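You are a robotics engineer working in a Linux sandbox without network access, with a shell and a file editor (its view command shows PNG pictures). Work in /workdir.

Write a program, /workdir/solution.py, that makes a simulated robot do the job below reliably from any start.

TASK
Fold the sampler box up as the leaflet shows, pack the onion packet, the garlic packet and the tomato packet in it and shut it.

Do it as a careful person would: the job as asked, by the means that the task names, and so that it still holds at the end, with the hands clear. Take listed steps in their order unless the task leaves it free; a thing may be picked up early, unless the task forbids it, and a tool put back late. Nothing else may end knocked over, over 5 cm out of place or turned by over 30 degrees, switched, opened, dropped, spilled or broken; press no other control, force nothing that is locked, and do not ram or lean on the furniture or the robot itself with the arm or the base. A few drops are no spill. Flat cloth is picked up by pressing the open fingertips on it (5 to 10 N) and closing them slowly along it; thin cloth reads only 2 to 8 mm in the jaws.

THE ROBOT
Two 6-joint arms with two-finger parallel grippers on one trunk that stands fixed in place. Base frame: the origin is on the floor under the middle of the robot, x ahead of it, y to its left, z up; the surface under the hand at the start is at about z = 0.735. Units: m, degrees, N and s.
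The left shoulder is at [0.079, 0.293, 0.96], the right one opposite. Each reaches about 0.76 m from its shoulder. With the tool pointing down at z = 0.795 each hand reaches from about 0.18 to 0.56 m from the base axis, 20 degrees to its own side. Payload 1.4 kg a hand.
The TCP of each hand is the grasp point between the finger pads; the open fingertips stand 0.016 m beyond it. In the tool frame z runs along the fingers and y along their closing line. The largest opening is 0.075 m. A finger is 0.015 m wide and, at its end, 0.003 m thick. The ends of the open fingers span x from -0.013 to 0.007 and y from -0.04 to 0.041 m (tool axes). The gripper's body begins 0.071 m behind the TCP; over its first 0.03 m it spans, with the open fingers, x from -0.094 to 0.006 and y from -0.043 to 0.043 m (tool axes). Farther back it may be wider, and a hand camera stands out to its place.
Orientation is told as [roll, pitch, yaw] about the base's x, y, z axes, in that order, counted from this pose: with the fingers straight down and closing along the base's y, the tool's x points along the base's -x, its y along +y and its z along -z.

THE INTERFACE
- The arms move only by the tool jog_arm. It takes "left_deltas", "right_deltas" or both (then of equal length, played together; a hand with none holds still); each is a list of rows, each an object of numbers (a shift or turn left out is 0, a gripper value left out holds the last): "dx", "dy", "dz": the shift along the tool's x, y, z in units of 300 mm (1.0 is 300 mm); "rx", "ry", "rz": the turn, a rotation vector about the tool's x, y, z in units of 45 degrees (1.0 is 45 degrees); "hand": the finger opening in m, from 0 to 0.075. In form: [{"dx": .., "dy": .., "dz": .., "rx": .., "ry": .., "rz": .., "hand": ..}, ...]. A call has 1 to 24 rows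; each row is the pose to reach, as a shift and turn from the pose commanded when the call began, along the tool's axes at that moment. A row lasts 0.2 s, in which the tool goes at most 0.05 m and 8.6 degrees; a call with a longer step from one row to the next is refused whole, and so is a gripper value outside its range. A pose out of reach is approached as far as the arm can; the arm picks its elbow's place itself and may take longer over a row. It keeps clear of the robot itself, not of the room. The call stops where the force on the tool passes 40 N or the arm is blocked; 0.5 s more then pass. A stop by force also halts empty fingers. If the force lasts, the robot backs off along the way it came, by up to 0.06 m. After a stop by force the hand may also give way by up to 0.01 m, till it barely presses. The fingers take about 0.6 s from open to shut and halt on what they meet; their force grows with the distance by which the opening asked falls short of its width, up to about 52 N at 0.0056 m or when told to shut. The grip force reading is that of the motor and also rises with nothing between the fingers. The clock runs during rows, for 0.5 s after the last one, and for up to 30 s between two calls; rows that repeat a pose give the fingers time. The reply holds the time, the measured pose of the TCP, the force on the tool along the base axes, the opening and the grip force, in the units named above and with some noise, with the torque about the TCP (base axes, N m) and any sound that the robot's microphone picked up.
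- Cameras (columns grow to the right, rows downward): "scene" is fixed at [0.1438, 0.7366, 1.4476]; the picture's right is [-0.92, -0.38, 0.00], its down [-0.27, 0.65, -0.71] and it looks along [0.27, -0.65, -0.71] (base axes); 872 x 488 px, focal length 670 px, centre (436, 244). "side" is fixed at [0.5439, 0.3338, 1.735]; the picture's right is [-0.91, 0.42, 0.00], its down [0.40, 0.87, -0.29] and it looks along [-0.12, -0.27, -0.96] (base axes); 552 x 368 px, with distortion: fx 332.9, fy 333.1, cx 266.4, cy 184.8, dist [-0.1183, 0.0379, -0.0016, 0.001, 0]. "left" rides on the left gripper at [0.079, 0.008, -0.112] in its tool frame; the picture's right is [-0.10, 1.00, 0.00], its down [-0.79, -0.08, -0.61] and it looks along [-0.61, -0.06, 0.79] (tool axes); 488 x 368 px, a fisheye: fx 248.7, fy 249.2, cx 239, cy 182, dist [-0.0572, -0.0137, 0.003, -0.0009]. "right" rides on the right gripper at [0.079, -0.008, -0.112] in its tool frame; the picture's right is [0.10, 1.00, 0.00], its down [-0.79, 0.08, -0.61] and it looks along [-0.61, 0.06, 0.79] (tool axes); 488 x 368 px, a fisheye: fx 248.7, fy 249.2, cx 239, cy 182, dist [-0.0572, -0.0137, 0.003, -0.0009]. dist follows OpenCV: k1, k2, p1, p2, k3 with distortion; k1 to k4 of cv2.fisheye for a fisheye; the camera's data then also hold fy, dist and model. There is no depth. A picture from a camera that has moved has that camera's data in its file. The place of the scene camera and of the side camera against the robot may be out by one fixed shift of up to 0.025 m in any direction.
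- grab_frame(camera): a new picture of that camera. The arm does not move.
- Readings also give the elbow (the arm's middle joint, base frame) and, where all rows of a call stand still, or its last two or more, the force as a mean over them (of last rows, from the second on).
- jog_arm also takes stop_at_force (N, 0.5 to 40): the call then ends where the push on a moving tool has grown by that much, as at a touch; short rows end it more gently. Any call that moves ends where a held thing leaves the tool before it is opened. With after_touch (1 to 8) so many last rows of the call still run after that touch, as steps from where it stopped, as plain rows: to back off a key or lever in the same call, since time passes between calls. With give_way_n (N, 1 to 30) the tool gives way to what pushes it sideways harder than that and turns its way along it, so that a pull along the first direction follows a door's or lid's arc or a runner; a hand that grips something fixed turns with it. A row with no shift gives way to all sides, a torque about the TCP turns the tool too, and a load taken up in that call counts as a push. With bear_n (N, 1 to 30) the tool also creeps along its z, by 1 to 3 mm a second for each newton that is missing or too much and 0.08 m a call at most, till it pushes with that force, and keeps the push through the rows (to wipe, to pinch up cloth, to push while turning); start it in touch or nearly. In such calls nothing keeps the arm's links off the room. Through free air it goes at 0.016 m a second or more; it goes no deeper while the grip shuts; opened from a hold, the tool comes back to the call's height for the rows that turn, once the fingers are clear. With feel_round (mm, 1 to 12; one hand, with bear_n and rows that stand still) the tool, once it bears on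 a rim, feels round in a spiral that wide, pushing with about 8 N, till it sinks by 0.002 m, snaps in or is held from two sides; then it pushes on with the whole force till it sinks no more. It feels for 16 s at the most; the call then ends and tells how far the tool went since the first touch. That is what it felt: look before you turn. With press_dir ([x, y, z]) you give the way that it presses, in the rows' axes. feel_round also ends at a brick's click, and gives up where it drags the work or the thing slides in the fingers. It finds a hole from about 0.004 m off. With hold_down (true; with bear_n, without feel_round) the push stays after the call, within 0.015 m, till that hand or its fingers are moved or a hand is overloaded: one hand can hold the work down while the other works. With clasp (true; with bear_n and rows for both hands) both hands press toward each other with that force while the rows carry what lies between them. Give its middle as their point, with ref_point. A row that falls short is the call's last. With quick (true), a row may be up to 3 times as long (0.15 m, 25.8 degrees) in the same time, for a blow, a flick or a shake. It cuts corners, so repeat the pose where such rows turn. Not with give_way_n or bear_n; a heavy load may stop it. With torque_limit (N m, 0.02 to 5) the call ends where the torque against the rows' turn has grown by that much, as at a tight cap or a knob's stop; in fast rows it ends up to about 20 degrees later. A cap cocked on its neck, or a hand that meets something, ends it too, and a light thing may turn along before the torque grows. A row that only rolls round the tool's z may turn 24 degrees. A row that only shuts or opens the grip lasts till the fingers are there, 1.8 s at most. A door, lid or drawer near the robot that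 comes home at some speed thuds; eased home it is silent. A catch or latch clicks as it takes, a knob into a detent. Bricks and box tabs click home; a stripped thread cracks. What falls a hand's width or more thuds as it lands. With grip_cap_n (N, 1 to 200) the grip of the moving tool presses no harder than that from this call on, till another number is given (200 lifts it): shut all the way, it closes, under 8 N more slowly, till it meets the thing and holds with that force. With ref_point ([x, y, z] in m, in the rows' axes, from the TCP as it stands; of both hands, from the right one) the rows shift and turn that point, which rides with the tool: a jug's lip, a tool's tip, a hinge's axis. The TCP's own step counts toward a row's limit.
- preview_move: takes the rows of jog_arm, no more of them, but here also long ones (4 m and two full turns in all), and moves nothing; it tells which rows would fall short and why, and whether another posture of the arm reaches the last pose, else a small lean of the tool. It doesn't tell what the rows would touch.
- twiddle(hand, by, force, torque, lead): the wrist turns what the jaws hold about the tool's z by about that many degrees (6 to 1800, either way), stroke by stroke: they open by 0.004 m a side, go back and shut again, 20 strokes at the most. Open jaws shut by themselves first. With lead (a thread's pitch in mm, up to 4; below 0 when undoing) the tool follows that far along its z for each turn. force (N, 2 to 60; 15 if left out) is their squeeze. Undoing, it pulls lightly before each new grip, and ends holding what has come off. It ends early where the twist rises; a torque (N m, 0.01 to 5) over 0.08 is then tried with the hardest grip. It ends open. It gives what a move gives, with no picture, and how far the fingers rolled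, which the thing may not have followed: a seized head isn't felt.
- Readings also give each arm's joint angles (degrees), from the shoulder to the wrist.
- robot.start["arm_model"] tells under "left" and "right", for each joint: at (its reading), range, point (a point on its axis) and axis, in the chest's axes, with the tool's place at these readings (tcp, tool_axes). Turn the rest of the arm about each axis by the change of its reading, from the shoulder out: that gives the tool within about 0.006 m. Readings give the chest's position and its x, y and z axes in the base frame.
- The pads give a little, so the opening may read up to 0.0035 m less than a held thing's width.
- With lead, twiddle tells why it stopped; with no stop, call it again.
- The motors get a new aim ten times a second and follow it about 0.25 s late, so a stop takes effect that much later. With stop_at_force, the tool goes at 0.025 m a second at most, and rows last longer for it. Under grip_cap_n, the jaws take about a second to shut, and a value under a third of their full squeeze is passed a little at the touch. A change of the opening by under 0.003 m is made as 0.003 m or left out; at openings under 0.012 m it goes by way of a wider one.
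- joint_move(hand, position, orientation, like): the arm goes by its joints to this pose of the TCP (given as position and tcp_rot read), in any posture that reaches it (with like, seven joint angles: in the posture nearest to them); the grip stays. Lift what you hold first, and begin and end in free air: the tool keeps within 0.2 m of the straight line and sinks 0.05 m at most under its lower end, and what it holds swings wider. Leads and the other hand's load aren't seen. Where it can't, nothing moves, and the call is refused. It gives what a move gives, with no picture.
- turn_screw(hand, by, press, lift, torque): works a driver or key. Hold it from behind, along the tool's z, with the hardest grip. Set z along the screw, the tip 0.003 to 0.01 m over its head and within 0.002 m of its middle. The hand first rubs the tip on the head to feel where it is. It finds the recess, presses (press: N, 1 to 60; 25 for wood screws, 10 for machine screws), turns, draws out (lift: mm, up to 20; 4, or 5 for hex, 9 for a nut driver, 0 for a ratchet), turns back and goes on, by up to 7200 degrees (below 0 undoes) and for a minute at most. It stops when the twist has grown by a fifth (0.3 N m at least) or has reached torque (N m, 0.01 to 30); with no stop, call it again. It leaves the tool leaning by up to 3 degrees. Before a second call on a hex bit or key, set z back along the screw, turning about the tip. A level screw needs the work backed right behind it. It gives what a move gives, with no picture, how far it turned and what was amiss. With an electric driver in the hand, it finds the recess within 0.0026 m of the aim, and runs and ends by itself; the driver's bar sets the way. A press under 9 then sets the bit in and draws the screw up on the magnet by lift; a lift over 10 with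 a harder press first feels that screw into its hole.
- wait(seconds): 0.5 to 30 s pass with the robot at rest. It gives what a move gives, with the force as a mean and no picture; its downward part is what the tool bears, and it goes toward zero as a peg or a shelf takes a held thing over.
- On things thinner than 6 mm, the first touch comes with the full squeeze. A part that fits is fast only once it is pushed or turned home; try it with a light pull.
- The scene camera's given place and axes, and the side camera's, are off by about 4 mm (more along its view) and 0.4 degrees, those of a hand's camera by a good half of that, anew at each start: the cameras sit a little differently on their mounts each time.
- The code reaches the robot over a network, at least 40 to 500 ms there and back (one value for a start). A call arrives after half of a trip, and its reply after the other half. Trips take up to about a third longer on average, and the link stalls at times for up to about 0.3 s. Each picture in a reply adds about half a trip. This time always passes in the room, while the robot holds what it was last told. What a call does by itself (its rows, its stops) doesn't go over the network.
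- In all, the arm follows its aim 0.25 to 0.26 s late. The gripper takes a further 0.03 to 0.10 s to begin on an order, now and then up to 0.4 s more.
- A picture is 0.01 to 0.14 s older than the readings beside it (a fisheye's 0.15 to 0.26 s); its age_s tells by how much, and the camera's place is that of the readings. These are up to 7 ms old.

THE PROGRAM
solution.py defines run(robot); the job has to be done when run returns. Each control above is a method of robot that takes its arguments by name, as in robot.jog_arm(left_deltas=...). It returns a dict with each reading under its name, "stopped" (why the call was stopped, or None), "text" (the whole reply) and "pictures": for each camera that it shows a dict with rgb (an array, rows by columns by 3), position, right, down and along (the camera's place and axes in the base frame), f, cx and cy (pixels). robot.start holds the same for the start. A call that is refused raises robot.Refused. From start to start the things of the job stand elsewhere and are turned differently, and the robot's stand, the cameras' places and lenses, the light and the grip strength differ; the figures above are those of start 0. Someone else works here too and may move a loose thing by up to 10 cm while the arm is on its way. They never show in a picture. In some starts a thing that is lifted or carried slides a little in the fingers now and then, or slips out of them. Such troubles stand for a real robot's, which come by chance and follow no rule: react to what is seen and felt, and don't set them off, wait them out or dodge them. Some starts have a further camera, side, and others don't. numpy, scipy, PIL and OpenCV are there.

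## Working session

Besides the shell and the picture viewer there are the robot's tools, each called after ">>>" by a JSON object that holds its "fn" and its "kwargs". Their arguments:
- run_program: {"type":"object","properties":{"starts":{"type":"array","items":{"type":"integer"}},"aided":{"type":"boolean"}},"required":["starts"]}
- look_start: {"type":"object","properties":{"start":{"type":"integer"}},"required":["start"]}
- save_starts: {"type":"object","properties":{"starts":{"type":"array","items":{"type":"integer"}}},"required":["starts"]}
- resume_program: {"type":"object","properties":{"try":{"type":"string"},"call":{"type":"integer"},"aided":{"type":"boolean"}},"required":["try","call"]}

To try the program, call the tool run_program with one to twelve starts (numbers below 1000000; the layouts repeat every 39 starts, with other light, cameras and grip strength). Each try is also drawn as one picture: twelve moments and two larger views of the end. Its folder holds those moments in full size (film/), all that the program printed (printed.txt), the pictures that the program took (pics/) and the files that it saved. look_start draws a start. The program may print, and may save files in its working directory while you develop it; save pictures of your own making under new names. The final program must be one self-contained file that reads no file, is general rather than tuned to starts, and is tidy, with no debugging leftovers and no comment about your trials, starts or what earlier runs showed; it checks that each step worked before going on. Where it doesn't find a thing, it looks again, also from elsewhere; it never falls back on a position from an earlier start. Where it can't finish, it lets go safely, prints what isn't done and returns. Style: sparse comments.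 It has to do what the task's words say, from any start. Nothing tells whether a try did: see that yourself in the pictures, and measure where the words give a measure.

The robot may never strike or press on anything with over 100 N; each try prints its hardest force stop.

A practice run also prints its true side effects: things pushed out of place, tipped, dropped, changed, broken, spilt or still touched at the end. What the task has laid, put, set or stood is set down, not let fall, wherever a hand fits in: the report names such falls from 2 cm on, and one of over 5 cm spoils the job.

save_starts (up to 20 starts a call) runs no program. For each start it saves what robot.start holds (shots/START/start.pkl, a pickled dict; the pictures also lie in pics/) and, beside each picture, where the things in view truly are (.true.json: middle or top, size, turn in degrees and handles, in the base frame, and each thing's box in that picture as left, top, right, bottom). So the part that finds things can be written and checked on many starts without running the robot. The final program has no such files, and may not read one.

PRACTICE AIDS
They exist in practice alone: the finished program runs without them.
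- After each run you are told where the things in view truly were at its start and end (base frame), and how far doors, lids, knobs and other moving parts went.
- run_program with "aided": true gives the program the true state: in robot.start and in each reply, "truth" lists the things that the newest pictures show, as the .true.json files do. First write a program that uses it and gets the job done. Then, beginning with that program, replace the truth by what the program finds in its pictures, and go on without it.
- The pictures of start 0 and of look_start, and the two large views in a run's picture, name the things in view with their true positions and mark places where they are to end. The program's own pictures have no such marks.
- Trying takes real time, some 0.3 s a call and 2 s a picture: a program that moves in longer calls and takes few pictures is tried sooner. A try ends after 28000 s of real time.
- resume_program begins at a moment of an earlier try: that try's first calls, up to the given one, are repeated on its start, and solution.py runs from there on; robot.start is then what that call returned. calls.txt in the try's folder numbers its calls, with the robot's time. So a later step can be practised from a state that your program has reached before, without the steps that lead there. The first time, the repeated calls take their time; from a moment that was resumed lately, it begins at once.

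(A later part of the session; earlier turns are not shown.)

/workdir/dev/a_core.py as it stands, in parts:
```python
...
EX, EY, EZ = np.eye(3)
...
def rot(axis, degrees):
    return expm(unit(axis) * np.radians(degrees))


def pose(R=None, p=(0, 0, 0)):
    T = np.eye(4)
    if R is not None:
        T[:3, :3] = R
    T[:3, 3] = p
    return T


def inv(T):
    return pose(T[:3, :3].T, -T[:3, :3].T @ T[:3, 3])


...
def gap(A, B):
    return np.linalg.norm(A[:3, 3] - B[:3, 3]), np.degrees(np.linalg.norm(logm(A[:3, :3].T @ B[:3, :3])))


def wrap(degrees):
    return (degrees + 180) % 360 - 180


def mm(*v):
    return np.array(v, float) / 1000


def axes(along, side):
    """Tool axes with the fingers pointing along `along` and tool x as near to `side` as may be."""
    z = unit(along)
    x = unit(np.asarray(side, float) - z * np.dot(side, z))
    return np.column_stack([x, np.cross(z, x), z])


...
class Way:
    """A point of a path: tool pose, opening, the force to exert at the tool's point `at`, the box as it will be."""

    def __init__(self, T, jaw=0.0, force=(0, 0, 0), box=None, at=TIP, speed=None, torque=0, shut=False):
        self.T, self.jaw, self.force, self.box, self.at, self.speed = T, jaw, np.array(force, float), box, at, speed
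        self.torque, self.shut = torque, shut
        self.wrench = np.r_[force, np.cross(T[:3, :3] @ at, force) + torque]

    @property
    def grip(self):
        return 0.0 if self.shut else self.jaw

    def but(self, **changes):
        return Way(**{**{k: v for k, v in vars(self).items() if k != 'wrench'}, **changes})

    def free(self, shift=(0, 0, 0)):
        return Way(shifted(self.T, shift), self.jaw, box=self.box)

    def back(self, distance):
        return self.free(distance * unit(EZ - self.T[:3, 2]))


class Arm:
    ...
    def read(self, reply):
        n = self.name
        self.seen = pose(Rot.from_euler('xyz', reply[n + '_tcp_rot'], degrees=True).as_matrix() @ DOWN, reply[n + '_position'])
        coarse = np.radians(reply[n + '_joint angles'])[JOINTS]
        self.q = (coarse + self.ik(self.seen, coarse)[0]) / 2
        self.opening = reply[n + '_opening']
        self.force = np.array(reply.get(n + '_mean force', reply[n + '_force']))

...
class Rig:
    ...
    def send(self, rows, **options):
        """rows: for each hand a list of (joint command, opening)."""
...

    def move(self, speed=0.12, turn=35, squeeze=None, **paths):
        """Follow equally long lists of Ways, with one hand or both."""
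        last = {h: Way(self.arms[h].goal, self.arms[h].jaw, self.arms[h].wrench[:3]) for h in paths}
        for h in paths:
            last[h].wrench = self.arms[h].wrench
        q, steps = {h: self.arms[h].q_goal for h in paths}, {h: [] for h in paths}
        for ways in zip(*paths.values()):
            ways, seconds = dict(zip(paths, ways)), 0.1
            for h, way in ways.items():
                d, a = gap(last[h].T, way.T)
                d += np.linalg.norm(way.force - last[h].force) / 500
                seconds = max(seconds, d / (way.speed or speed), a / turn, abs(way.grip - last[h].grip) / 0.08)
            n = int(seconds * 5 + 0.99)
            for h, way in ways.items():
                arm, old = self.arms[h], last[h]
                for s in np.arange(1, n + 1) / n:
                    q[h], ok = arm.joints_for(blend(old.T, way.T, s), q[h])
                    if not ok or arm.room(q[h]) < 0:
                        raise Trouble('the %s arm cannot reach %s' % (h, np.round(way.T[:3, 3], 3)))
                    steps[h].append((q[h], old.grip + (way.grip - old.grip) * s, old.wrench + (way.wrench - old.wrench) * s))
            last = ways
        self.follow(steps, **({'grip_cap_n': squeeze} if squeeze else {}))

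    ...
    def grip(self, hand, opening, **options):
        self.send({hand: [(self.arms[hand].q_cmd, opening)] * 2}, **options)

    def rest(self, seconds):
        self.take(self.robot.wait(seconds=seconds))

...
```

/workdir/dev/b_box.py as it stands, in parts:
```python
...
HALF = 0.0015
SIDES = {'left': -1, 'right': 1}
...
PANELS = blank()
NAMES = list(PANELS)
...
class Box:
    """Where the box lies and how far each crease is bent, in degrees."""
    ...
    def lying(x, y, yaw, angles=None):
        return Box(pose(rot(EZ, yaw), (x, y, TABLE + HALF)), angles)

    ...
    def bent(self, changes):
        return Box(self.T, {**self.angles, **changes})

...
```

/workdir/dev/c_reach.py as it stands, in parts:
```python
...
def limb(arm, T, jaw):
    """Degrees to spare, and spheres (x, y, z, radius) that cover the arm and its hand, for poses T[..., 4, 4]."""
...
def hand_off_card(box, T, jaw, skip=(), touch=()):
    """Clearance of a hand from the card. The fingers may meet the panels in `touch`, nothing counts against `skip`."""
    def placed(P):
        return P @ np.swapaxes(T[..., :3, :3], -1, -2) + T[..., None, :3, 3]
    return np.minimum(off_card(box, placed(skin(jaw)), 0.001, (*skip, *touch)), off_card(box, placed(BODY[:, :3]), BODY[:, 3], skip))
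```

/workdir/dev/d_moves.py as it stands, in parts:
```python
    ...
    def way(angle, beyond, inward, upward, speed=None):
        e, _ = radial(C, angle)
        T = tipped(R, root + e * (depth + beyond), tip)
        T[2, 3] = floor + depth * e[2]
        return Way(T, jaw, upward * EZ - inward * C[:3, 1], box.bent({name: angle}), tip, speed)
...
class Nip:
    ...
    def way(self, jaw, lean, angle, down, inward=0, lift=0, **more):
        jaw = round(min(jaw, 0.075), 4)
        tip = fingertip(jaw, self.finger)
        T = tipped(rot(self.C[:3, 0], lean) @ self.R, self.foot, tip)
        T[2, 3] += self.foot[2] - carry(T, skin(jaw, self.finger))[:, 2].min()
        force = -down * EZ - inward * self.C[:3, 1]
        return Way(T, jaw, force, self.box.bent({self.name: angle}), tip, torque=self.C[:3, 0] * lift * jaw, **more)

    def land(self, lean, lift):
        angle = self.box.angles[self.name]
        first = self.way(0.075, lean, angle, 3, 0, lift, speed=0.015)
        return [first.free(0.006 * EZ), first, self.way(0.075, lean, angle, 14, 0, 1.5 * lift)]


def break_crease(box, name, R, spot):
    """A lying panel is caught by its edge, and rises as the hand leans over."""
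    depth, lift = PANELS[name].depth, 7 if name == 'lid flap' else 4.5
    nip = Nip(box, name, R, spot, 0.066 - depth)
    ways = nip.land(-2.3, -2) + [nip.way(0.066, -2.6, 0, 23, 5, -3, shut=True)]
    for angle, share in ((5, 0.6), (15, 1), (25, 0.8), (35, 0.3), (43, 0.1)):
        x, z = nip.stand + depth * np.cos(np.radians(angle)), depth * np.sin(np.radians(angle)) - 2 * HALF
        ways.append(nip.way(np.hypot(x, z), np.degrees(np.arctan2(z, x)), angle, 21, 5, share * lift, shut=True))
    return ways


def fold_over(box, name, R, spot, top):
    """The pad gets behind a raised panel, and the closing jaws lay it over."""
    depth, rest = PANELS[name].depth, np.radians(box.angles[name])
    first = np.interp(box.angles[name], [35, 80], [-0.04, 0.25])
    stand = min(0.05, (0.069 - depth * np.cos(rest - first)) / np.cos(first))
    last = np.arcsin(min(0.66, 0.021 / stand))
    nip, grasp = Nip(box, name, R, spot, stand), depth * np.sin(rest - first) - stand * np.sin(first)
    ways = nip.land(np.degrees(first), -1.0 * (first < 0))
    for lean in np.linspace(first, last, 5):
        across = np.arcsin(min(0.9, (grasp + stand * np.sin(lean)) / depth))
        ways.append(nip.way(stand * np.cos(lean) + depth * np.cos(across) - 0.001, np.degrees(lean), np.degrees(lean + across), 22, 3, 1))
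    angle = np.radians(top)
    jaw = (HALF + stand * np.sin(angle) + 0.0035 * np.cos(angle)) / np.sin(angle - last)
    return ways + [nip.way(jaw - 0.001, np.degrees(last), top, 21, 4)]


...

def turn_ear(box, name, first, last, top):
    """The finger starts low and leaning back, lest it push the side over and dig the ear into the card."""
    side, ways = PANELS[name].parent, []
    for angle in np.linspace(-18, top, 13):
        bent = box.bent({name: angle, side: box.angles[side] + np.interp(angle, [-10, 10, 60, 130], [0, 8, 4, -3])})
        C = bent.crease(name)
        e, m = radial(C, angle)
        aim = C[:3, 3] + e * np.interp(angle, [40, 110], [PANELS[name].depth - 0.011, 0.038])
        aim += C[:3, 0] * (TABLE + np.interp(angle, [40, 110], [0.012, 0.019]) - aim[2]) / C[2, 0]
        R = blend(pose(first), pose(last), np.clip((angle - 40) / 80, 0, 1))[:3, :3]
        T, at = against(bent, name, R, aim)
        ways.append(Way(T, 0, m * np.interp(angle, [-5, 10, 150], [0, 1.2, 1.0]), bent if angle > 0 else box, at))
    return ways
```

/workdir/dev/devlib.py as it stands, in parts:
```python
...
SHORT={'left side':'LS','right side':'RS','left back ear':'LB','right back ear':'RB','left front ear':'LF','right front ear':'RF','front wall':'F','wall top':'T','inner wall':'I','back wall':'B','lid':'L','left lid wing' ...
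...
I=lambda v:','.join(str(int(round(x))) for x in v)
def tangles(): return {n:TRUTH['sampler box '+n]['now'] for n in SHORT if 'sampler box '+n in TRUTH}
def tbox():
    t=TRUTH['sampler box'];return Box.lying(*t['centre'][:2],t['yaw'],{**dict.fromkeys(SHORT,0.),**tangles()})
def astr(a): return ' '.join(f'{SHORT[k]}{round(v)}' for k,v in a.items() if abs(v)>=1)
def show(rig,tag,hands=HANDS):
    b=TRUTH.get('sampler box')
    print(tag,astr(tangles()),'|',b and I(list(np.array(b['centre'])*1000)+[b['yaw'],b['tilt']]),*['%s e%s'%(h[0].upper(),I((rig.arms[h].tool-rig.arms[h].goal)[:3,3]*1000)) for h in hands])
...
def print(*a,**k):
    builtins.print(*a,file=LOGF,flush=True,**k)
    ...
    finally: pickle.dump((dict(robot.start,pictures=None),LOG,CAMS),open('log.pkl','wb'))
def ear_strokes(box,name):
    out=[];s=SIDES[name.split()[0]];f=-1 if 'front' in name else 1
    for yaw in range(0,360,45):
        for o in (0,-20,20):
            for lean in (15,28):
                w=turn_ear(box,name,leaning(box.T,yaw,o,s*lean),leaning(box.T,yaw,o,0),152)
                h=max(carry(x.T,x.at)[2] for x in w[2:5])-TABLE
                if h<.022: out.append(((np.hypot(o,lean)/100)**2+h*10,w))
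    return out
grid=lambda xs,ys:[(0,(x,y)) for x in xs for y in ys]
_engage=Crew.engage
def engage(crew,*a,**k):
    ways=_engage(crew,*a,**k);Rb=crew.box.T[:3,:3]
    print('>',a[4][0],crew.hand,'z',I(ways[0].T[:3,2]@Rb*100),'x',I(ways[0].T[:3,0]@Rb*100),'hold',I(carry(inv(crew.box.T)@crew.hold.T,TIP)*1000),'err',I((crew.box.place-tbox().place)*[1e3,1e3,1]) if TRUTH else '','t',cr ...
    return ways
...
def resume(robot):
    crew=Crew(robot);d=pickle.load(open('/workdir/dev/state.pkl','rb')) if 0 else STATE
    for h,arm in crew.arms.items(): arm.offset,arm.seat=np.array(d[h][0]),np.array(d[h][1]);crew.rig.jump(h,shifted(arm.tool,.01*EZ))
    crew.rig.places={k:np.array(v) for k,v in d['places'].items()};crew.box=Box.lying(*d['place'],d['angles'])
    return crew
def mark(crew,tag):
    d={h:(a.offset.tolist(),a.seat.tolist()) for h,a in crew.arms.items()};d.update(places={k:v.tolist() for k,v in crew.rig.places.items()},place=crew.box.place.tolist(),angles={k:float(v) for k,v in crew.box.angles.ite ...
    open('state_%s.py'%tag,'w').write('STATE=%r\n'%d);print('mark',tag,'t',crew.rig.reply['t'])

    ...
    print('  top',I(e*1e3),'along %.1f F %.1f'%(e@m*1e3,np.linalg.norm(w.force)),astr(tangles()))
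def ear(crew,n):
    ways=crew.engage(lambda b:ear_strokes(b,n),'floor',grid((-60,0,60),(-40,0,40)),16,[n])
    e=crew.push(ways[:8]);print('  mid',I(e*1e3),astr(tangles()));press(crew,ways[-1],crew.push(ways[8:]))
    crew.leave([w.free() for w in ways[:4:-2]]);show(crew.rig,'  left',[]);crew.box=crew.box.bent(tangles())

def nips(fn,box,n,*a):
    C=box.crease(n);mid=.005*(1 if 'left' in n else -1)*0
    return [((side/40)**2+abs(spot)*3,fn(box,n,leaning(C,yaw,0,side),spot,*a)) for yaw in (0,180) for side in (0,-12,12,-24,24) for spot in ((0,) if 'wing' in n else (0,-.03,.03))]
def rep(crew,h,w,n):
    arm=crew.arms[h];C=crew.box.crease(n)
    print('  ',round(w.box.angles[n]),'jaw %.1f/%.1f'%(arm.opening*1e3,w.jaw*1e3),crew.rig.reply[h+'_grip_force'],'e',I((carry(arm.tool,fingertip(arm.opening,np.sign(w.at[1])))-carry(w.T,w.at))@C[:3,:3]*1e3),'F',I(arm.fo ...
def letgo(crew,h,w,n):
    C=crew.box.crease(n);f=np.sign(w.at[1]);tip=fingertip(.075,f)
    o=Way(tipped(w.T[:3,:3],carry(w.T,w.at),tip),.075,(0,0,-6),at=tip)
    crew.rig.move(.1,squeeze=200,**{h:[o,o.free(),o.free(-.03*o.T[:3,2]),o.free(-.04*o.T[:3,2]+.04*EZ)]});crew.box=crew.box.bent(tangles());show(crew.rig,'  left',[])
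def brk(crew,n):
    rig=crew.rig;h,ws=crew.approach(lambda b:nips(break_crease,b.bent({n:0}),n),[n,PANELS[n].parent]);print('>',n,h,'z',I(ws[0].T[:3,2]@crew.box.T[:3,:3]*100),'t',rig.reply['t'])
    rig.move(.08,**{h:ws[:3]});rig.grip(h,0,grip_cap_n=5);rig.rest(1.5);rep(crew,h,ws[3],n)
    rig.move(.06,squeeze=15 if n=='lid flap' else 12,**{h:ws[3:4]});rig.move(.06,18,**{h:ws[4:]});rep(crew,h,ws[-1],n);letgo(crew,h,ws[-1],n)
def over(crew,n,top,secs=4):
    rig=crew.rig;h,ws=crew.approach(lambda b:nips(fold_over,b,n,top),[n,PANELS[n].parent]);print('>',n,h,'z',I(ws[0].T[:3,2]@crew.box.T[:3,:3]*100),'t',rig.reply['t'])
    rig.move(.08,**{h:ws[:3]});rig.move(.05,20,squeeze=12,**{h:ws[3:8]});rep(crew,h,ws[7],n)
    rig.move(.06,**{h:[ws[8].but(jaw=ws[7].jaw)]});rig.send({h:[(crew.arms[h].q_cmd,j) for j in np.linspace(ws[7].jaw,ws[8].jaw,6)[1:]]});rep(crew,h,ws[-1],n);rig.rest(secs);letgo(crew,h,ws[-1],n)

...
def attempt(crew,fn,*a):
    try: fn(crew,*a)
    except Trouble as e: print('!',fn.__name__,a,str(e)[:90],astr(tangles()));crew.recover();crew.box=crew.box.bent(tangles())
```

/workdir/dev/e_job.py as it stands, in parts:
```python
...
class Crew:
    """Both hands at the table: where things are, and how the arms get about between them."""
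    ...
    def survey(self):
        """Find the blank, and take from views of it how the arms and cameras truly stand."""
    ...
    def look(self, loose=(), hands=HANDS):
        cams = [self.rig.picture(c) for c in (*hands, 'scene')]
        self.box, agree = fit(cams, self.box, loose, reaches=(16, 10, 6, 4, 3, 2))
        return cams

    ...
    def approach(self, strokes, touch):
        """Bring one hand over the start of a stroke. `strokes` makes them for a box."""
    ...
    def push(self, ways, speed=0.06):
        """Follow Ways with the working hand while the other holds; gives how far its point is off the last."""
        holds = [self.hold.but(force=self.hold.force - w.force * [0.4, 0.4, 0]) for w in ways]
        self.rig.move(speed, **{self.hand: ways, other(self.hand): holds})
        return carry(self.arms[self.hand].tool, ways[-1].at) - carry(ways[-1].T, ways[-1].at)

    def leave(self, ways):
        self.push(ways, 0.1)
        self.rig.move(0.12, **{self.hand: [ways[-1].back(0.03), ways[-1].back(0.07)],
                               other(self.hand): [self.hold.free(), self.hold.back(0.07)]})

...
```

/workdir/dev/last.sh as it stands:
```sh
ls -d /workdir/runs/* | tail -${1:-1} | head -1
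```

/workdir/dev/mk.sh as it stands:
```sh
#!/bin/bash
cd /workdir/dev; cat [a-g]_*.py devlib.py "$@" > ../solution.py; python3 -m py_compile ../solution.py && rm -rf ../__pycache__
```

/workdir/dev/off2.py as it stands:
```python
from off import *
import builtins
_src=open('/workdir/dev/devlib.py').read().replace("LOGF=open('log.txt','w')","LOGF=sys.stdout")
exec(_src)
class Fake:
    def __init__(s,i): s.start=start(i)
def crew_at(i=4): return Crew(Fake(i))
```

```bash
cd /workdir/dev; cat > t9.py <<'E'
from off2 import *
crew=crew_at(11)
Z=dict.fromkeys(NAMES[1:],0.)
def B(**k): return Box.lying(0,0,0,{**Z,**{[n for n in SHORT if SHORT[n]==s][0]:v for s,v in k.items()}})
ops={}
for s,n in (('LS','left side'),('RS','right side')): 
    ops[s]=nips(break_crease,B(),n);ops[s+'o']=nips(fold_over,B(**{s:18}),n,136)
for s,n in (('LF','left front ear'),('RF','right front ear'),('LB','left back ear'),('RB','right back ear')): ops[s]=ear_strokes(B(LS=80,RS=80),n)
E=dict(LS=80,RS=80,LF=85,RF=85,LB=85,RB=85)
ops['I']=nips(break_crease,B(**E),'inner wall');ops['Io']=nips(fold_over,B(I=18,**E),'inner wall',136)
ops['F']=nips(break_crease,B(I=100,**E),'front wall')
E.update(F=90,T=90,I=90,LS=90,RS=90,LF=90,RF=90)
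for s,n in (('LW','left lid wing'),('RW','right lid wing'),('P','lid flap')):
    ops[s]=nips(break_crease,B(**E),n);ops[s+'o']=nips(fold_over,B(**E,**{s:18}),n,150)
TT={}
for k,S in ops.items():
    TT[k]=(np.array([c for c,w in S]),np.array([[x.T for x in w[::3]+w[-1:]] for c,w in S]))
def val(k,x,y,yaw):
    c,T=TT[k];T=pose(rot(EZ,yaw),(x,y,0))@T
    best=-9
    for arm in crew.arms.values():
        sp=limb(arm,T,.05)[0].min(1)
        best=max(best,np.where(sp>4,-c*(k[1:2] not in('F','B') or k=='F')-np.maximum(1-sp/25,0)**2,-9).max())
    return best
for yaw in (30,0,-20,-40,-65,-90):
    print('yaw',yaw)
    for x in (.31,.34,.37,.40,.43):
        print(x,end=' ')
        for y in (.2,.14,.08,.02):
            v={k:val(k,x,y,yaw) for k in TT};bad=[k for k in v if v[k]<-5];w=min(v,key=v.get)
            print('%-22s'%(','.join(bad)[:21] if bad else '(%s %.2f, %.1f)'%(w,v[w],sum(v.values()))),end='')
        print()
E
time python3 t9.py
```

```text
yaw 30
0.31 LB,LW,LWo,RWo         LB,LW,LWo,RWo         RF,LB,LW,LWo,RWo      RF,LB,LW,LWo,RWo      
0.34 RF,LB,LW,LWo          RF,LB,LW,LWo          RF,LB,LW,LWo          RF,LB,LW,LWo          
0.37 RF,LB,LW,LWo          RF,LB,LW,LWo          RF,LB,LW,LWo          RF,LB,LW,LWo          
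0.4 RF,LB                 RF,LB                 RF,LB                 RF,LB                 
0.43 RF,LB                 RF                    RF,LB                 RF                    
yaw 0
0.31 LS,LSo,LF,RF,LB,LW,LW LS,LSo,LF,LB,LW,LWo   LS,LSo,LF,LB,LW,LWo   LS,LSo,LF,LB,LW,LWo   
0.34 LS,LF,RF,LB           LS,LF,RF,LB           LS,LF,LB              LS,LF,LB              
0.37 LF,RF                 LF,RF                 LF,RF                 LF,RF,LB              
0.4 RF,RB                 RF,RB                 RF                    LF,RF,LB,RB           
0.43 RF,RB                 RF,RB                 RF,RB                 RF,RB                 
yaw -20
0.31 LF,LB                 LF,LB                 LF,LB                 LF,LB                 
0.34 LF,RB                 LF,RB                 LF,RB                 LF,RB                 
0.37 LF,RB                 LF,RB                 LF,RB                 LF,RB,LWo             
0.4 LF,RB                 LF,RB                 LF,RB                 LF,RB,LWo,RW,RWo      
0.43 LF,RF,RB              LSo,RS,LF,RB          LF,RB,LWo,RW,RWo      LF,RB,LWo,RW,RWo      
yaw -40
0.31 LF                    LF,RB                 LF,RB                 LF,Io                 
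0.34 LF,RB                 LF,RB                 LF,RB                 LF,RB                 
0.37 LF,RB                 LF,RB                 LF,RB                 LF,RB,LWo,RW,RWo      
0.4 LF,RB                 LF,RB                 LF,RB,LWo             LF,RB,LWo,RW,RWo      
0.43 LF,RB,LWo,RW,RWo      LF,RB,LWo             LF,RB,LWo,RW,RWo      LF,RB,LWo,RW,RWo      
yaw -65
0.31 LF,I,Io               LF,I,Io               LF,I,Io               LF,I,Io               
0.34 LF,RB                 LF                    LF                    LF,LWo,RW,RWo         
0.37 LF,RB                 LF,RB                 LF,LWo,RW,RWo         LF,LWo,RW,RWo         
0.4 RB,RW,P,Po            RB,LWo,RW,RWo         RB,LWo,RW,RWo,P,Po    LWo,RW,RWo,P,Po       
0.43 RB,LWo,RW,RWo,P,Po    RB,LWo,RW,RWo,P,Po    RB,LWo,RW,RWo,P,Po    RB,LW,LWo,RW,RWo,P,Po 
yaw -90
0.31 LF,RF,I,Io,F          LF,RF,I,Io,F          LF,RF,I,Io,F          LF,RF,I,Io,F,LWo,RWo  
0.34 I,Io,P,Po             I,Io,P,Po             LF,RF,I,Io,RW,P,Po    LF,RF,I,Io,LWo,RWo,P, 
0.37 P,Po                  P,Po                  LWo,RW,RWo,P,Po       LWo,RW,RWo,P,Po       
0.4 RB,P,Po               LWo,RW,RWo,P,Po       LWo,RW,RWo,P,Po       LW,LWo,RW,RWo,P,Po    
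0.43 RB,LWo,RW,RWo,P,Po    LWo,RW,RWo,P,Po       LW,LWo,RW,RWo,P,Po    LW,LWo,RW,RWo,P,Po    
real	0m4.124s
user	0m4.233s
sys	0m0.043s
```

```bash
cd /workdir/dev; python3 - <<'E'
s=open('d_moves.py').read()
i=s.index('def turn_ear');s=s[:i]+'''def grasp(box, name, point, along, flip):
    """Tool pose that has a panel between the pads; the point and the fingers' direction are in the blank's axes."""
    F = box.frames[name]
    return F @ pose(axes([*along, 0], flip * np.cross(EZ, [*along, 0])), mm(*point, 0))


def leading(name, T, boxes, jaw=0.022):
    """Take a panel at tool pose T and lead it through a row of states."""
    hold = inv(boxes[0].frames[name]) @ T
    return [Way(T, jaw, box=boxes[0])] + [Way(box.frames[name] @ hold, 0.003, box=box, shut=True) for box in boxes]


def twist_ear(box, name, radius, tilt, flip, top):
    side, s, f = PANELS[name].parent, np.sign(PANELS[name].hinge[0]), PANELS[name].out[1]
    boxes = [box.bent({side: 87, name: angle}) for angle in np.linspace(box.angles[name], top, 9)]
    along = [-s * np.cos(np.radians(tilt)), -f * np.sin(np.radians(tilt))]
    return leading(name, grasp(boxes[0], name, (s * 127, f * (65.7 + radius)), along, flip), boxes)
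'''
open('d_moves.py','w').write(s)
s=open('devlib.py').read()
i=s.index('def ear_strokes');j=s.index('grid=lambda')
s=s[:i]+'''def ear_strokes(box,name,top=142):
    return [((t/70)**2+abs(r-36)/200,twist_ear(box,name,r,t,f,top)) for r in (32,44) for t in (-15,0,15,30) for f in (1,-1)]
'''+s[j:]
open('devlib.py','w').write(s)
s=open('t9.py').read()
s=s.replace("TT={}","TT={}\nfor k in ('LF','RF','LB','RB'):\n    n=[n for n in SHORT if SHORT[n]==k][0];ops[k]=[(c,w) for c,w in ops[k] if min(hand_off_card(x.box,x.T,x.jaw,touch=[n]) for x in w[1:])>.002];print(k,len(ops[k]))")
open('t9.py','w').write(s)
E
python3 t9.py
```

```text
LF 9
RF 9
LB 9
RB 9
yaw 30
0.31 RF,LB,LW,LWo,RWo      RF,LB,LW,LWo,RWo      LB,LW,LWo,RWo         LB,RB,LW,LWo,RWo      
0.34 RF,LB,LW,LWo          RF,LB,LW,LWo          RF,LB,LW,LWo          LB,RB,LW,LWo          
0.37 RF,LB,LW,LWo          RF,LB,LW,LWo          RF,LB,LW,LWo          RF,LB,LW,LWo          
0.4 RF,LB                 RF                    RF                    RF                    
0.43 RF                    RF,LB                 RF                    RF                    
yaw 0
0.31 LS,LSo,LF,RF,LB,LW,LW LS,LSo,LF,RF,LB,LW,LW LS,LSo,LF,LB,LW,LWo   LS,LSo,LF,LB,LW,LWo   
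0.34 LS,RF                 LS,RF                 LS                    LS                    
0.37 RF                    RF                    RF                    (LSo -0.36, -1.5)     
0.4 RF                    RF                    RF                    (LSo -0.49, -3.0)     
0.43 RF                    RF                    RF                    RF                    
yaw -20
0.31 LF                    LF,RF                 LF,RF                 LF                    
0.34 LF                    LF                    LF,RF                 LF                    
0.37 LF                    LF                    LF                    LF,LWo                
0.4 (LWo -0.62, -1.9)     (LWo -0.59, -1.8)     RF                    RB,LWo,RW,RWo         
0.43 (LWo -0.99, -3.8)     LSo,RS,RF,RB          RF,RB,LWo,RW,RWo      RB,LWo,RW,RWo         
yaw -40
0.31 LF,RB                 LF                    LF                    LF,Io                 
0.34 LF,RB                 LF                    LF                    LF,RF                 
0.37 LF,RB                 LF                    LF                    LF,RF,RB,LWo,RW,RWo   
0.4 RB                    RB                    RB,LWo                RF,RB,LWo,RW,RWo      
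0.43 RB,LWo,RW,RWo         RB,LWo                RF,RB,LWo,RW,RWo      RF,RB,LWo,RW,RWo      
yaw -65
0.31 LF,RF,RB,I,Io         LF,RF,RB,I,Io         LF,RF,RB,I,Io         LF,RF,RB,I,Io         
0.34 LF,RF,RB              LF,RF,RB              LF,RF,RB              LF,RF,RB,LWo,RW,RWo   
0.37 LF,RB                 LF,RB                 LF,RB,LWo,RW,RWo      LF,RB,LWo,RW,RWo      
0.4 LF,RB,RW,P,Po         LF,RB,LWo,RW,RWo      RB,LWo,RW,RWo,P,Po    RB,LWo,RW,RWo,P,Po    
0.43 LF,RB,LWo,RW,RWo,P,Po RB,LWo,RW,RWo,P,Po    RB,LWo,RW,RWo,P,Po    RB,LW,LWo,RW,RWo,P,Po 
yaw -90
0.31 LF,RF,LB,RB,I,Io,F    LF,RF,I,Io,F          LF,RF,I,Io,F          LF,RF,I,Io,F,LWo,RWo  
0.34 LF,RF,LB,RB,I,Io,P,Po LF,RF,I,Io,P,Po       LF,RF,I,Io,RW,P,Po    LF,RF,I,Io,LWo,RWo,P, 
0.37 LF,RF,LB,RB,P,Po      LF,RF,LB,RB,P,Po      LF,RF,LWo,RW,RWo,P,Po LF,RF,LWo,RW,RWo,P,Po 
0.4 LF,RF,LB,RB,P,Po      LF,RF,LB,RB,LWo,RW,RW LF,RF,LB,LWo,RW,RWo,P LF,RF,LW,LWo,RW,RWo,P 
0.43 LF,RF,LB,RB,LWo,RW,RW LF,LB,RB,LWo,RW,RWo,P LF,LB,RB,LW,LWo,RW,RW LF,LB,LW,LWo,RW,RWo,P 
```

```bash
cd /workdir/dev; python3 - <<'E'
s=open('devlib.py').read()
i=s.index('def ear(crew');j=s.index('def nips')
s=s[:i]+'''def ear(crew,n):
    rig=crew.rig
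    for k in range(2):
        ways=crew.engage(lambda b:[(c+(142-top)/30,w) for top in (142,105,75)[:3-2*k] for c,w in ear_strokes(b,n,top)],'floor',grid((-60,0,60),(-40,0,40)),14,[n]);h=crew.hand
        crew.push(ways[:1]);rig.grip(h,0,grip_cap_n=15);rig.rest(1);print('  grip',crew.arms[h].opening,astr(tangles()))
        e=crew.push(ways[1:]);print('  top',ways[-1].box.angles[n],I(e*1e3),astr(tangles()));rig.rest(1)
        back=[w for w in ways[:0:-1] if w.box.angles[n]>.6*ways[-1].box.angles[n]-5];crew.push(back)
        w=back[-1].but(jaw=.022,shut=False);crew.push([w,w]);crew.leave([w.free(.03*EZ)]);show(crew.rig,'  left',[]);crew.box=crew.box.bent(tangles())
        if ways[-1].box.angles[n]>140: break

def slides(box,n,target):
    s=SIDES[n.split()[0]];d=np.array(target)-box.place;d[2]=wrap(d[2])
    boxes=[Box.lying(*(box.place+d*u),box.angles) for u in np.linspace(0,1,7)]
    return [((t/70)**2+abs(y)/300,leading(n,grasp(box,n,(s*127,y),(-s*np.cos(np.radians(t)),np.sin(np.radians(t))),f),boxes)) for y in (-25,0,25) for t in (-25,0,25) for f in (1,-1)]
def slide(crew,n,target):
    rig=crew.rig;h,ws=crew.approach(lambda b:slides(b,n,target),[n]);print('> slide',n,h,'t',rig.reply['t'])
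    rig.move(.08,**{h:ws[:1]});rig.grip(h,0,grip_cap_n=25);rig.rest(1);print('  grip',crew.arms[h].opening,astr(tangles()))
    rig.move(.05,20,**{h:ws[1:]});w=ws[-1].but(jaw=.022,shut=False);rig.move(.1,**{h:[w,w,w.free(.07*EZ)]});show(rig,'  left',[])
    crew.box=Box.lying(*target,tangles());crew.look(hands=[h]);print('  seen',I((crew.box.place-tbox().place)*[1e3,1e3,1]))

'''+s[j:]
open('devlib.py','w').write(s)
E
cat > x4.py <<'E'
def main(robot):
    crew=Crew(robot);crew.survey();print('seen',I((crew.box.place-tbox().place)*[1e3,1e3,1]));mark(crew,'survey')
    for n in ('left side','right side'):
        attempt(crew,brk,n);attempt(crew,over,n,138)
    attempt(crew,slide,'left side',(.39,.16,-20));mark(crew,'sides')
    for n in NAMES:
        if 'ear' in n and crew.box.angles[PANELS[n].parent]>60: attempt(crew,ear,n)
    mark(crew,'ears')
E
./mk.sh x4.py
```

```text
(no output)
```

>>> {"fn": "run_program", "kwargs": {"starts": [11], "aided": true}}

```text
start 11: the program ran to its end; ended at 136 s after 70 calls; force stops 1, the hardest at 40 N; side effects: none; picture: runs/032_start11/film.png
truly, at the start (base frame, m): sampler box middle [0.375, 0.141, 0.736], turned -5.0 degrees; onion packet middle [0.541, -0.25, 0.751], turned 141.0 degrees; sampler box inside top [0.375, 0.142, 0.738], turned -5.0 degrees; garlic packet middle [0.47, -0.198, 0.751], turned 144.0 degrees; tomato packet middle [0.398, -0.147, 0.751], turned 147.0 degrees; sampler box front wall middle [0.367, 0.048, 0.736], turned to -0.0 degrees (shut 90.0, open 0.0); sampler box left side middle [0.255, 0.151, 0.736], turned to 0.0 degrees (shut 90.0, open 0.0); sampler box left front ear middle [0.247, 0.056, 0.736], turned to -0.0 degrees (shut 90.0, open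 0.0); sampler box wall top middle [0.365, 0.021, 0.736], turned to -0.0 degrees (shut 90.0, open 0.0); sampler box inner wall middle [0.362, -0.005, 0.736], turned to 0.0 degrees (shut 90.0, open 0.0); sampler box back wall middle [0.382, 0.233, 0.736], turned to -0.0 degrees (shut 90.0, open 0.0); sampler box left back ear middle [0.263, 0.242, 0.736], turned to 0.0 degrees (shut 90.0, open 0.0); sampler box right side middle [0.494, 0.131, 0.736], turned to 0.0 degrees (shut 90.0, open 0.0); sampler box right front ear middle [0.486, 0.036, 0.736], turned to -0.0 degrees (shut 90.0, open 0.0); sampler box right back ear middle [0.502, 0.223, 0.736], turned to 0.0 degrees (shut 90.0, open 0.0); sampler box lid middle [0.39, 0.32, 0.736], turned to -0.0 degrees (shut 90.0, open 0.0)
truly, at the end (base frame, m): sampler box middle [0.357, 0.144, 0.736], turned -6.0 degrees; onion packet middle [0.541, -0.25, 0.751], turned 141.0 degrees; sampler box inside top [0.358, 0.145, 0.738], turned -6.0 degrees; garlic packet middle [0.47, -0.198, 0.751], turned 144.0 degrees; tomato packet middle [0.398, -0.147, 0.751], turned 147.0 degrees; sampler box right side middle [0.472, 0.132, 0.752], turned to 39.8 degrees (shut 90.0, open 0.0); sampler box right front ear middle [0.461, 0.037, 0.752], turned to 0.1 degrees (shut 90.0, open 0.0); sampler box right back ear middle [0.481, 0.223, 0.752], turned to 0.2 degrees (shut 90.0, open 0.0); sampler box front wall middle [0.348, 0.051, 0.737], turned to 0.3 degrees (shut 90.0, open 0.0); sampler box back wall middle [0.367, 0.236, 0.736], turned to 0.0 degrees (shut 90.0, open 0.0); sampler box wall top middle [0.345, 0.025, 0.737], turned to -0.1 degrees (shut 90.0, open 0.0); sampler box inner wall middle [0.342, -0.002, 0.737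], turned to -0.0 degrees (shut 90.0, open 0.0); sampler box left side middle [0.238, 0.156, 0.737], turned to 0.2 degrees (shut 90.0, open 0.0); sampler box lid middle [0.377, 0.323, 0.737], turned to 0.0 degrees (shut 90.0, open 0.0); sampler box left front ear middle [0.228, 0.062, 0.737], turned to 0.2 degrees (shut 90.0, open 0.0); sampler box left back ear middle [0.248, 0.248, 0.737], turned to 0.2 degrees (shut 90.0, open 0.0)
truly, parts that move: sampler box front wall turns from 90 (shut) to 0 (open) degrees: -0 at the start, -0 to 0.3 on the way, 0.3 at the end; sampler box left side turns from 90 (shut) to 0 (open) degrees: 0 at the start, 0 to 0.2 on the way, 0.2 at the end; sampler box left front ear turns from 90 (shut) to 0 (open) degrees: -0 at the start, -0 to 0.2 on the way, 0.2 at the end; sampler box wall top turns from 90 (shut) to 0 (open) degrees: -0 at the start, -0.1 to -0 on the way, -0.1 at the end; sampler box inner wall turns from 90 (shut) to 0 (open) degrees: 0 at the start, 0 to 0 on the way, -0 at the end; sampler box back wall turns from 90 (shut) to 0 (open) degrees: -0 at the start, -0 to 0.1 on the way, 0 at the end; sampler box left back ear turns from 90 (shut) to 0 (open) degrees: 0 at the start, 0 to 0.2 on the way, 0.2 at the end; sampler box right side turns from 90 (shut) to 0 (open) degrees: 0 at the start, 0 to 79 on the way, 39.8 at the end
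```

```bash
cd /workdir/dev; cat $(./last.sh)/log.txt
```

```text
seen 5,3,0
mark survey t 44.4
> left side left z 4,0,-100 t 49.7
! brk ('left side',) stopped in row 1 (left hand): the force on the tool passed its limit at 40 N (the readings 
> left side left z 4,-21,-98 t 67.9
   63 jaw 57.3/59.2 0.1 e 5,8,0 F 0,9,23 LS 0
   138 jaw 12.5/12.8 0.1 e 6,7,0 F 0,8,23 LS 0
  left  | 375,141,736,-5,0
> right side left z -4,0,-100 t 95.8
   0 jaw 62.5/66.0 9.0 e -1,6,3 F -1,-3,19 RS 0
   43 jaw 46.7/60.8 0.0 e 1,2,0 F 0,7,12 RS 14
  left RS14 | 372,141,737,-5,0
> right side left z -4,0,-100 t 118.0
   81 jaw 53.5/53.3 0.0 e 4,-3,-2 F 2,3,19 RS 77
! over ('right side', 138) stopped in row 5 (left hand): the arm was blocked; the commanded pose is now the measured  RS58
! slide ('left side', (0.39, 0.16, -20)) no way to set a hand to the left side RS40
mark sides t 136.0
mark ears t 136.0
```

```bash
cd /workdir/dev; cat t7.py; python3 t7.py $(./last.sh) left | cut -c1-220 | head -60; sed -n 20,62p $(./last.sh)/calls.txt | cut -c1-120
```

```text
from off import *
st,LOG,CAMS=pickle.load(open(sys.argv[1]+'/log.pkl','rb'));arms={h:Arm(h,st) for h in HANDS}
I=lambda v:','.join(str(int(round(x))) for x in v)
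for i,e in enumerate(LOG):
    if any(x['r']['stopped'] for x in LOG[i:i+3]):
        print(i,e['r']['t'],end=' ')
        for h in sys.argv[2:] or HANDS:
            a=e['arms'][h];fk=arms[h].fk;l,la=gap(fk(a['q']),fk(a['qc']));print(h[0],'F',I(e['r'][h+'_force']),'w',I(a['w'][:3]),'tool',I(a['tool'][:3,3]*1e3),'lag',I([l*1e3,la]),'dq',I(np.degrees(a['qc']-a['q'])),'jaw',e['r'][h+'_opening'],end=' ')
        print((e['r']['stopped'] or '')[11:70])
13 49.7 l F 1,1,3 w 0,0,0 tool 264,154,826 lag 5,1 dq 0,0,1,-1,1,-1 jaw 0.075 
14 53.2 l F -1,0,25 w 0,0,-14 tool 259,154,754 lag 30,5 dq 0,4,2,-3,-4,0 jaw 0.0747 
15 54.0 l F -1,0,3 w 0,0,-14 tool 261,155,756 lag 31,5 dq 0,4,2,-3,-4,0 jaw 0.0717 row 1 (left hand): the force on the tool passed its limit a
38 125.3 l F 3,-2,19 w -3,0,-22 tool 456,134,768 lag 121,22 dq 0,6,4,12,-5,3 jaw 0.0535 
39 126.5 l F 3,1,23 w -4,0,-21 tool 453,134,766 lag 143,26 dq 1,6,5,15,-8,5 jaw 0.0532 
40 129.4 l F 0,-1,2 w -4,0,-21 tool 462,132,771 lag 153,29 dq 1,6,5,18,-8,4 jaw 0.0423 row 5 (left hand): the arm was blocked; the commanded pose 
20 32.8 s grab_frame
21 38.4 s jog_arm
22 40.4 s jog_arm
23 40.5 s grab_frame
24 44.4 s jog_arm
25 44.5 s grab_frame
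26 49.7 s jog_arm
27 49.8 s grab_frame
28 49.9 s grab_frame
29 50.2 s preview_move
30 53.2 s jog_arm
31 54.0 s jog_arm
32 55.4 s jog_arm
33 56.8 s jog_arm
34 58.2 s jog_arm
35 59.1 s joint_move
36 64.7 s jog_arm
37 67.9 s jog_arm
38 68.0 s grab_frame
39 68.1 s grab_frame
40 68.4 s preview_move
41 71.4 s jog_arm
42 75.2 s jog_arm
43 76.6 s jog_arm
44 79.0 s jog_arm
45 83.6 s wait
46 86.4 s jog_arm
47 92.0 s jog_arm
48 95.8 s jog_arm
49 95.9 s grab_frame
50 96.1 s grab_frame
51 96.3 s preview_move
52 99.3 s jog_arm
53 105.1 s jog_arm
54 107.2 s wait
55 108.6 s jog_arm
56 111.5 s jog_arm
57 114.5 s jog_arm
58 118.0 s jog_arm
59 118.1 s grab_frame
60 118.2 s grab_frame
61 118.5 s preview_move
62 121.5 s jog_arm
```

```bash
cd /workdir/dev; cp $(./last.sh)/state_survey.py s11_survey.py; python3 - <<'E'
s=open('a_core.py').read()
s=s.replace('''speed=None, torque=0, shut=False):''','''speed=None, torque=0, order=None):''').replace("self.torque, self.shut = torque, shut","self.torque, self.order = torque, order").replace("return 0.0 if self.shut else self.jaw","return self.jaw if self.order is None else self.order")
s=s.replace('''"""A point of a path: tool pose, opening, the force to exert at the tool's point `at`, the box as it will be."""''','''"""A point of a path: tool pose, opening, the force to exert at the tool's point `at`, the box as it will be.
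    `order` is the opening to ask for where the jaws are to squeeze."""''')
s=s.replace("abs(way.grip - last[h].grip) / 0.08)","abs(way.grip - last[h].grip) / closing)").replace("def move(self, speed=0.12, turn=35, squeeze=None, **paths):","def move(self, speed=0.12, turn=35, squeeze=None, closing=0.08, **paths):")
open('a_core.py','w').write(s)
s=open('d_moves.py').read()
s=s.replace("ways = nip.land(-2.3, -2) + [nip.way(0.066, -2.6, 0, 23, 5, -3, shut=True)]","ways = nip.land(-2.3, -2) + [nip.way(0.066, -2.6, 0, 14, 2, -3, order=0.057), nip.way(0.066, -2.6, 0, 22, 5, -3, order=0.054)]")
s=s.replace("angle, 21, 5, share * lift, shut=True))","angle, 21 - angle / 12, 5, share * lift, order=0.054))")
s=s.replace("np.degrees(lean + across), 22, 3, 1))","np.degrees(lean + across), 18, 2.5, 1))").replace("top, 21, 4)]","top, 15, 2.5)]")
s=s.replace("0.003, box=box, shut=True)","0.003, box=box, order=0)")
open('d_moves.py','w').write(s)
s=open('devlib.py').read()
s=s.replace("shut=False","order=None")
s=s.replace("""rig.move(.08,**{h:ws[:3]});rig.grip(h,0,grip_cap_n=5);rig.rest(1.5);rep(crew,h,ws[3],n)
    rig.move(.06,squeeze=15 if n=='lid flap' else 12,**{h:ws[3:4]});rig.move(.06,18,**{h:ws[4:]})""","""cap=15 if n in('lid flap','front wall','inner wall') else 12
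    rig.move(.08,**{h:ws[:3]});rep(crew,h,ws[2],n);rig.move(.06,squeeze=cap,closing=.015,**{h:ws[3:5]});rep(crew,h,ws[4],n)
    rig.move(.06,18,**{h:ws[5:]})""")
s=s.replace("rig.move(.06,**{h:[ws[8].but(jaw=ws[7].jaw)]});rig.send","rig.send")
s=s.replace("'F',I(arm.force@C[:3,:3]),SHORT[n],round(tangles()[n]))","'F',I(arm.force@C[:3,:3]),'lag',round(gap(arm.seen,arm.cmd)[0]*1e3),astr({k:v for k,v in tangles().items() if k==n or k in('wall top','front wall','inner wall') and 'wall' in n}))")
open('devlib.py','w').write(s)
E
cat > x4.py <<'E'
def main(robot):
    crew=resume(robot)
    for n in ('left side','right side'):
        attempt(crew,brk,n);attempt(crew,over,n,138)
    attempt(crew,slide,'left side',(.39,.16,-20));mark(crew,'sides')
    for n in NAMES:
        if 'ear' in n and crew.box.angles[PANELS[n].parent]>60: attempt(crew,ear,n)
    mark(crew,'ears')
E
./mk.sh x4.py s11_survey.py
```

```text
(no output)
```

>>> {"fn": "resume_program", "kwargs": {"try": "runs/032_start11", "call": 25, "aided": true}}

```text
start 11: the program ran to its end; ended at 125 s after 43 calls; force stops 1, the hardest at 40 N; side effects: none; picture: runs/033_start11/film.png
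truly, at the start (base frame, m): sampler box middle [0.375, 0.141, 0.736], turned -5.0 degrees; onion packet middle [0.541, -0.25, 0.751], turned 141.0 degrees; sampler box inside top [0.375, 0.142, 0.738], turned -5.0 degrees; garlic packet middle [0.47, -0.198, 0.751], turned 144.0 degrees; tomato packet middle [0.398, -0.147, 0.751], turned 147.0 degrees; sampler box front wall middle [0.367, 0.048, 0.736], turned to -0.0 degrees (shut 90.0, open 0.0); sampler box left side middle [0.255, 0.151, 0.736], turned to 0.0 degrees (shut 90.0, open 0.0); sampler box left front ear middle [0.247, 0.056, 0.736], turned to -0.0 degrees (shut 90.0, open 0.0); sampler box wall top middle [0.365, 0.021, 0.736], turned to -0.0 degrees (shut 90.0, open 0.0); sampler box inner wall middle [0.362, -0.005, 0.736], turned to 0.0 degrees (shut 90.0, open 0.0); sampler box back wall middle [0.382, 0.233, 0.736], turned to -0.0 degrees (shut 90.0, open 0.0); sampler box left back ear middle [0.263, 0.242, 0.736], turned to 0.0 degrees (shut 90.0, open 0.0); sampler box right side middle [0.494, 0.131, 0.736], turned to 0.0 degrees (shut 90.0, open 0.0); sampler box right front ear middle [0.486, 0.036, 0.736], turned to -0.0 degrees (shut 90.0, open 0.0); sampler box right back ear middle [0.502, 0.223, 0.736], turned to 0.0 degrees (shut 90.0, open 0.0); sampler box lid middle [0.39, 0.32, 0.736], turned to -0.0 degrees (shut 90.0, open 0.0)
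truly, at the end (base frame, m): sampler box middle [0.356, 0.144, 0.737], turned -6.0 degrees; onion packet middle [0.541, -0.25, 0.751], turned 141.0 degrees; sampler box inside top [0.356, 0.146, 0.738], turned -6.0 degrees; garlic packet middle [0.47, -0.198, 0.751], turned 144.0 degrees; tomato packet middle [0.398, -0.147, 0.751], turned 147.0 degrees; sampler box right side middle [0.47, 0.132, 0.751], turned to 36.9 degrees (shut 90.0, open 0.0); sampler box right front ear middle [0.461, 0.038, 0.751], turned to 0.0 degrees (shut 90.0, open 0.0); sampler box right back ear middle [0.48, 0.224, 0.751], turned to 0.1 degrees (shut 90.0, open 0.0); sampler box front wall middle [0.346, 0.052, 0.737], turned to 0.2 degrees (shut 90.0, open 0.0); sampler box back wall middle [0.365, 0.236, 0.737], turned to -0.0 degrees (shut 90.0, open 0.0); sampler box wall top middle [0.343, 0.025, 0.737], turned to -0.0 degrees (shut 90.0, open 0.0); sampler box inner wall middle [0.341, -0.001, 0.737], turned to -0.0 degrees (shut 90.0, open 0.0); sampler box left side middle [0.236, 0.156, 0.737], turned to 0.2 degrees (shut 90.0, open 0.0); sampler box lid middle [0.374, 0.323, 0.737], turned to -0.0 degrees (shut 90.0, open 0.0); sampler box right lid wing middle [0.483, 0.315, 0.737], turned to 0.0 degrees (shut 90.0, open 0.0); sampler box left front ear middle [0.227, 0.062, 0.737], turned to 0.1 degrees (shut 90.0, open 0.0)
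truly, parts that move: sampler box front wall turns from 90 (shut) to 0 (open) degrees: -0 at the start, -0 to 0.2 on the way, 0.2 at the end; sampler box left side turns from 90 (shut) to 0 (open) degrees: 0 at the start, 0 to 0.2 on the way, 0.2 at the end; sampler box left front ear turns from 90 (shut) to 0 (open) degrees: -0 at the start, -0 to 0.1 on the way, 0.1 at the end; sampler box wall top turns from 90 (shut) to 0 (open) degrees: -0 at the start, -0 to -0 on the way, -0 at the end; sampler box inner wall turns from 90 (shut) to 0 (open) degrees: 0 at the start, 0 to 0 on the way, -0 at the end; sampler box back wall turns from 90 (shut) to 0 (open) degrees: -0 at the start, -0 to 0.1 on the way, -0 at the end; sampler box left back ear turns from 90 (shut) to 0 (open) degrees: 0 at the start, 0 to 0.1 on the way, 0.1 at the end; sampler box right side turns from 90 (shut) to 0 (open) degrees: 0 at the start, 0 to 77.5 on the way, 36.9 at the end
```

```bash
cd /workdir/dev; cat $(./last.sh)/log.txt
```

```text
> left side left z 4,0,-100 t 50.5
   0 jaw 74.7/75.0 0.0 e 4,7,2 F 0,1,24 lag 30 
! brk ('left side',) stopped in row 1 (left hand): the force on the tool passed its limit at 40 N (the readings 
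> left side left z 4,-21,-98 t 68.6
   63 jaw 58.3/59.2 0.0 e 5,8,0 F 0,8,21 lag 75 
   138 jaw 12.7/12.8 0.2 e 6,10,1 F 0,5,16 lag 55 
  left  | 374,141,737,-5,0
> right side left z -4,0,-100 t 95.2
   0 jaw 74.5/75.0 0.1 e -1,-2,4 F 1,0,19 lag 59 
   0 jaw 65.8/66.0 10.8 e 0,-3,2 F 1,5,21 lag 86 
   43 jaw 53.7/60.8 0.0 e 1,-2,0 F 1,6,15 lag 108 RS15
  left RS15 | 373,141,736,-5,0
> right side left z -4,0,-100 t 109.8
   82 jaw 52.0/52.7 0.1 e 5,-1,-2 F 1,3,18 lag 124 RS78
! over ('right side', 138) stopped in row 1 (left hand): the held thing left the tool; the commanded pose is now the  RS59
! slide ('left side', (0.39, 0.16, -20)) no way to set a hand to the left side RS37
mark sides t 125.3
mark ears t 125.3
```

```bash
cd /workdir/dev; python3 - <<'E'
from off import *
import subprocess
d=subprocess.getoutput('./last.sh')
st,LOG,CAMS=pickle.load(open(d+'/log.pkl','rb'))
for i,e in enumerate(LOG):
    if e['r']['stopped']:
        for x in LOG[i-1:i+1]: print('\n'.join(l for l in x['r']['text'].splitlines() if not l.startswith(('right','chest','left_elbow'))));print('--')
E
```

```text
t: 54.0
left_position: [0.2541, 0.1528, 0.7519]
left_tcp_rot: [1.3, 1.7, -95.9]
left_force: [-0.7, -0.2, 24.4]
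left_wrist_torque: [-0.13, -0.15, 0.0]
left_opening: 0.0747
left_grip_force: 0.0
left_joint angles: [46.5, 24.4, 0.0, 135.5, 20.2, 92.1, -49.4]
left joints allow a turn about the tool's z of: [0.0, -50.0]
--
t: 54.8
left_position: [0.2555, 0.153, 0.753]
left_tcp_rot: [1.7, 1.9, -96.0]
left_force: [-0.7, 0.1, 2.9]
left_wrist_torque: [-0.06, -0.14, -0.02]
left_opening: 0.0717
left_grip_force: 0.5
left_joint angles: [46.5, 24.2, 0.0, 135.5, 20.3, 92.5, -49.4]
left joints allow a turn about the tool's z of: [10.0, -80.0]
stops so far: 1, the hardest at 40 N
stopped in row 1 (left hand): the force on the tool passed its limit at 40 N (the readings are from after the stop); the commanded pose is now the measured one
--
t: 116.9
left_position: [0.4522, 0.127, 0.763]
left_tcp_rot: [40.3, -0.8, -97.1]
left_force: [3.3, -0.9, 18.3]
left_wrist_torque: [-0.04, 0.3, 0.02]
left_opening: 0.052
left_grip_force: 0.1
left_joint angles: [35.7, 37.1, 0.0, 127.8, -21.7, 107.5, -66.9]
left joints allow a turn about the tool's z of: [50.0, -190.0]
stops so far: 1, the hardest at 40 N
--
t: 118.7
left_position: [0.4576, 0.1264, 0.7658]
left_tcp_rot: [41.8, -1.1, -96.4]
left_force: [2.4, 0.0, 1.8]
left_mean force: [3.86, -0.65, 15.59]
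left_wrist_torque: [-0.03, 0.13, 0.02]
left_opening: 0.043
left_grip_force: 0.8
left_joint angles: [35.6, 37.4, 0.0, 127.5, -23.2, 108.2, -66.8]
left joints allow a turn about the tool's z of: [50.0, -190.0]
stops so far: 1, the hardest at 40 N
stopped in row 1 (left hand): the held thing left the tool; the commanded pose is now the measured one
--
```

```bash
cd /workdir/dev; python3 - <<'E'
s=open('d_moves.py').read()
s=s.replace('''    angle = np.radians(top)
    jaw = (HALF''','''    if across < 0.93:
        return ways
    angle = np.radians(top)
    jaw = (HALF''')
s=s.replace('''and the closing jaws lay it over."""''','''and the closing jaws lay it over unless its edge would jam on the pad."""''')
open('d_moves.py','w').write(s)
s=open('devlib.py').read()
s=s.replace("""    rig.send({h:[(crew.arms[h].q_cmd,j) for j in np.linspace(ws[7].jaw,ws[8].jaw,6)[1:]]});rep(crew,h,ws[-1],n);rig.rest(secs);letgo(crew,h,ws[-1],n)""",
"""    if len(ws)>8: rig.send({h:[(crew.arms[h].q_cmd,j) for j in np.linspace(ws[7].jaw,ws[8].jaw,6)[1:]]});rep(crew,h,ws[-1],n);rig.rest(secs)
    letgo(crew,h,ws[-1],n)
def fold(crew,n,top,goal,tries=5):
    for k in range(tries):
        a=tangles()[n]
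        if a>=goal: break
        attempt(crew,brk,n) if a<8 else attempt(crew,over,n,top)""")
open('devlib.py','w').write(s)
E
cat > x4.py <<'E'
def main(robot):
    crew=resume(robot)
    fold(crew,'right side',138,70)
    attempt(crew,slide,'right side',(.40,.16,-20))
    fold(crew,'left side',138,70);mark(crew,'sides')
    for n in NAMES:
        if 'ear' in n and crew.box.angles[PANELS[n].parent]>60: attempt(crew,ear,n)
    mark(crew,'ears')
E
./mk.sh x4.py s11_survey.py
```

```text
(no output)
```

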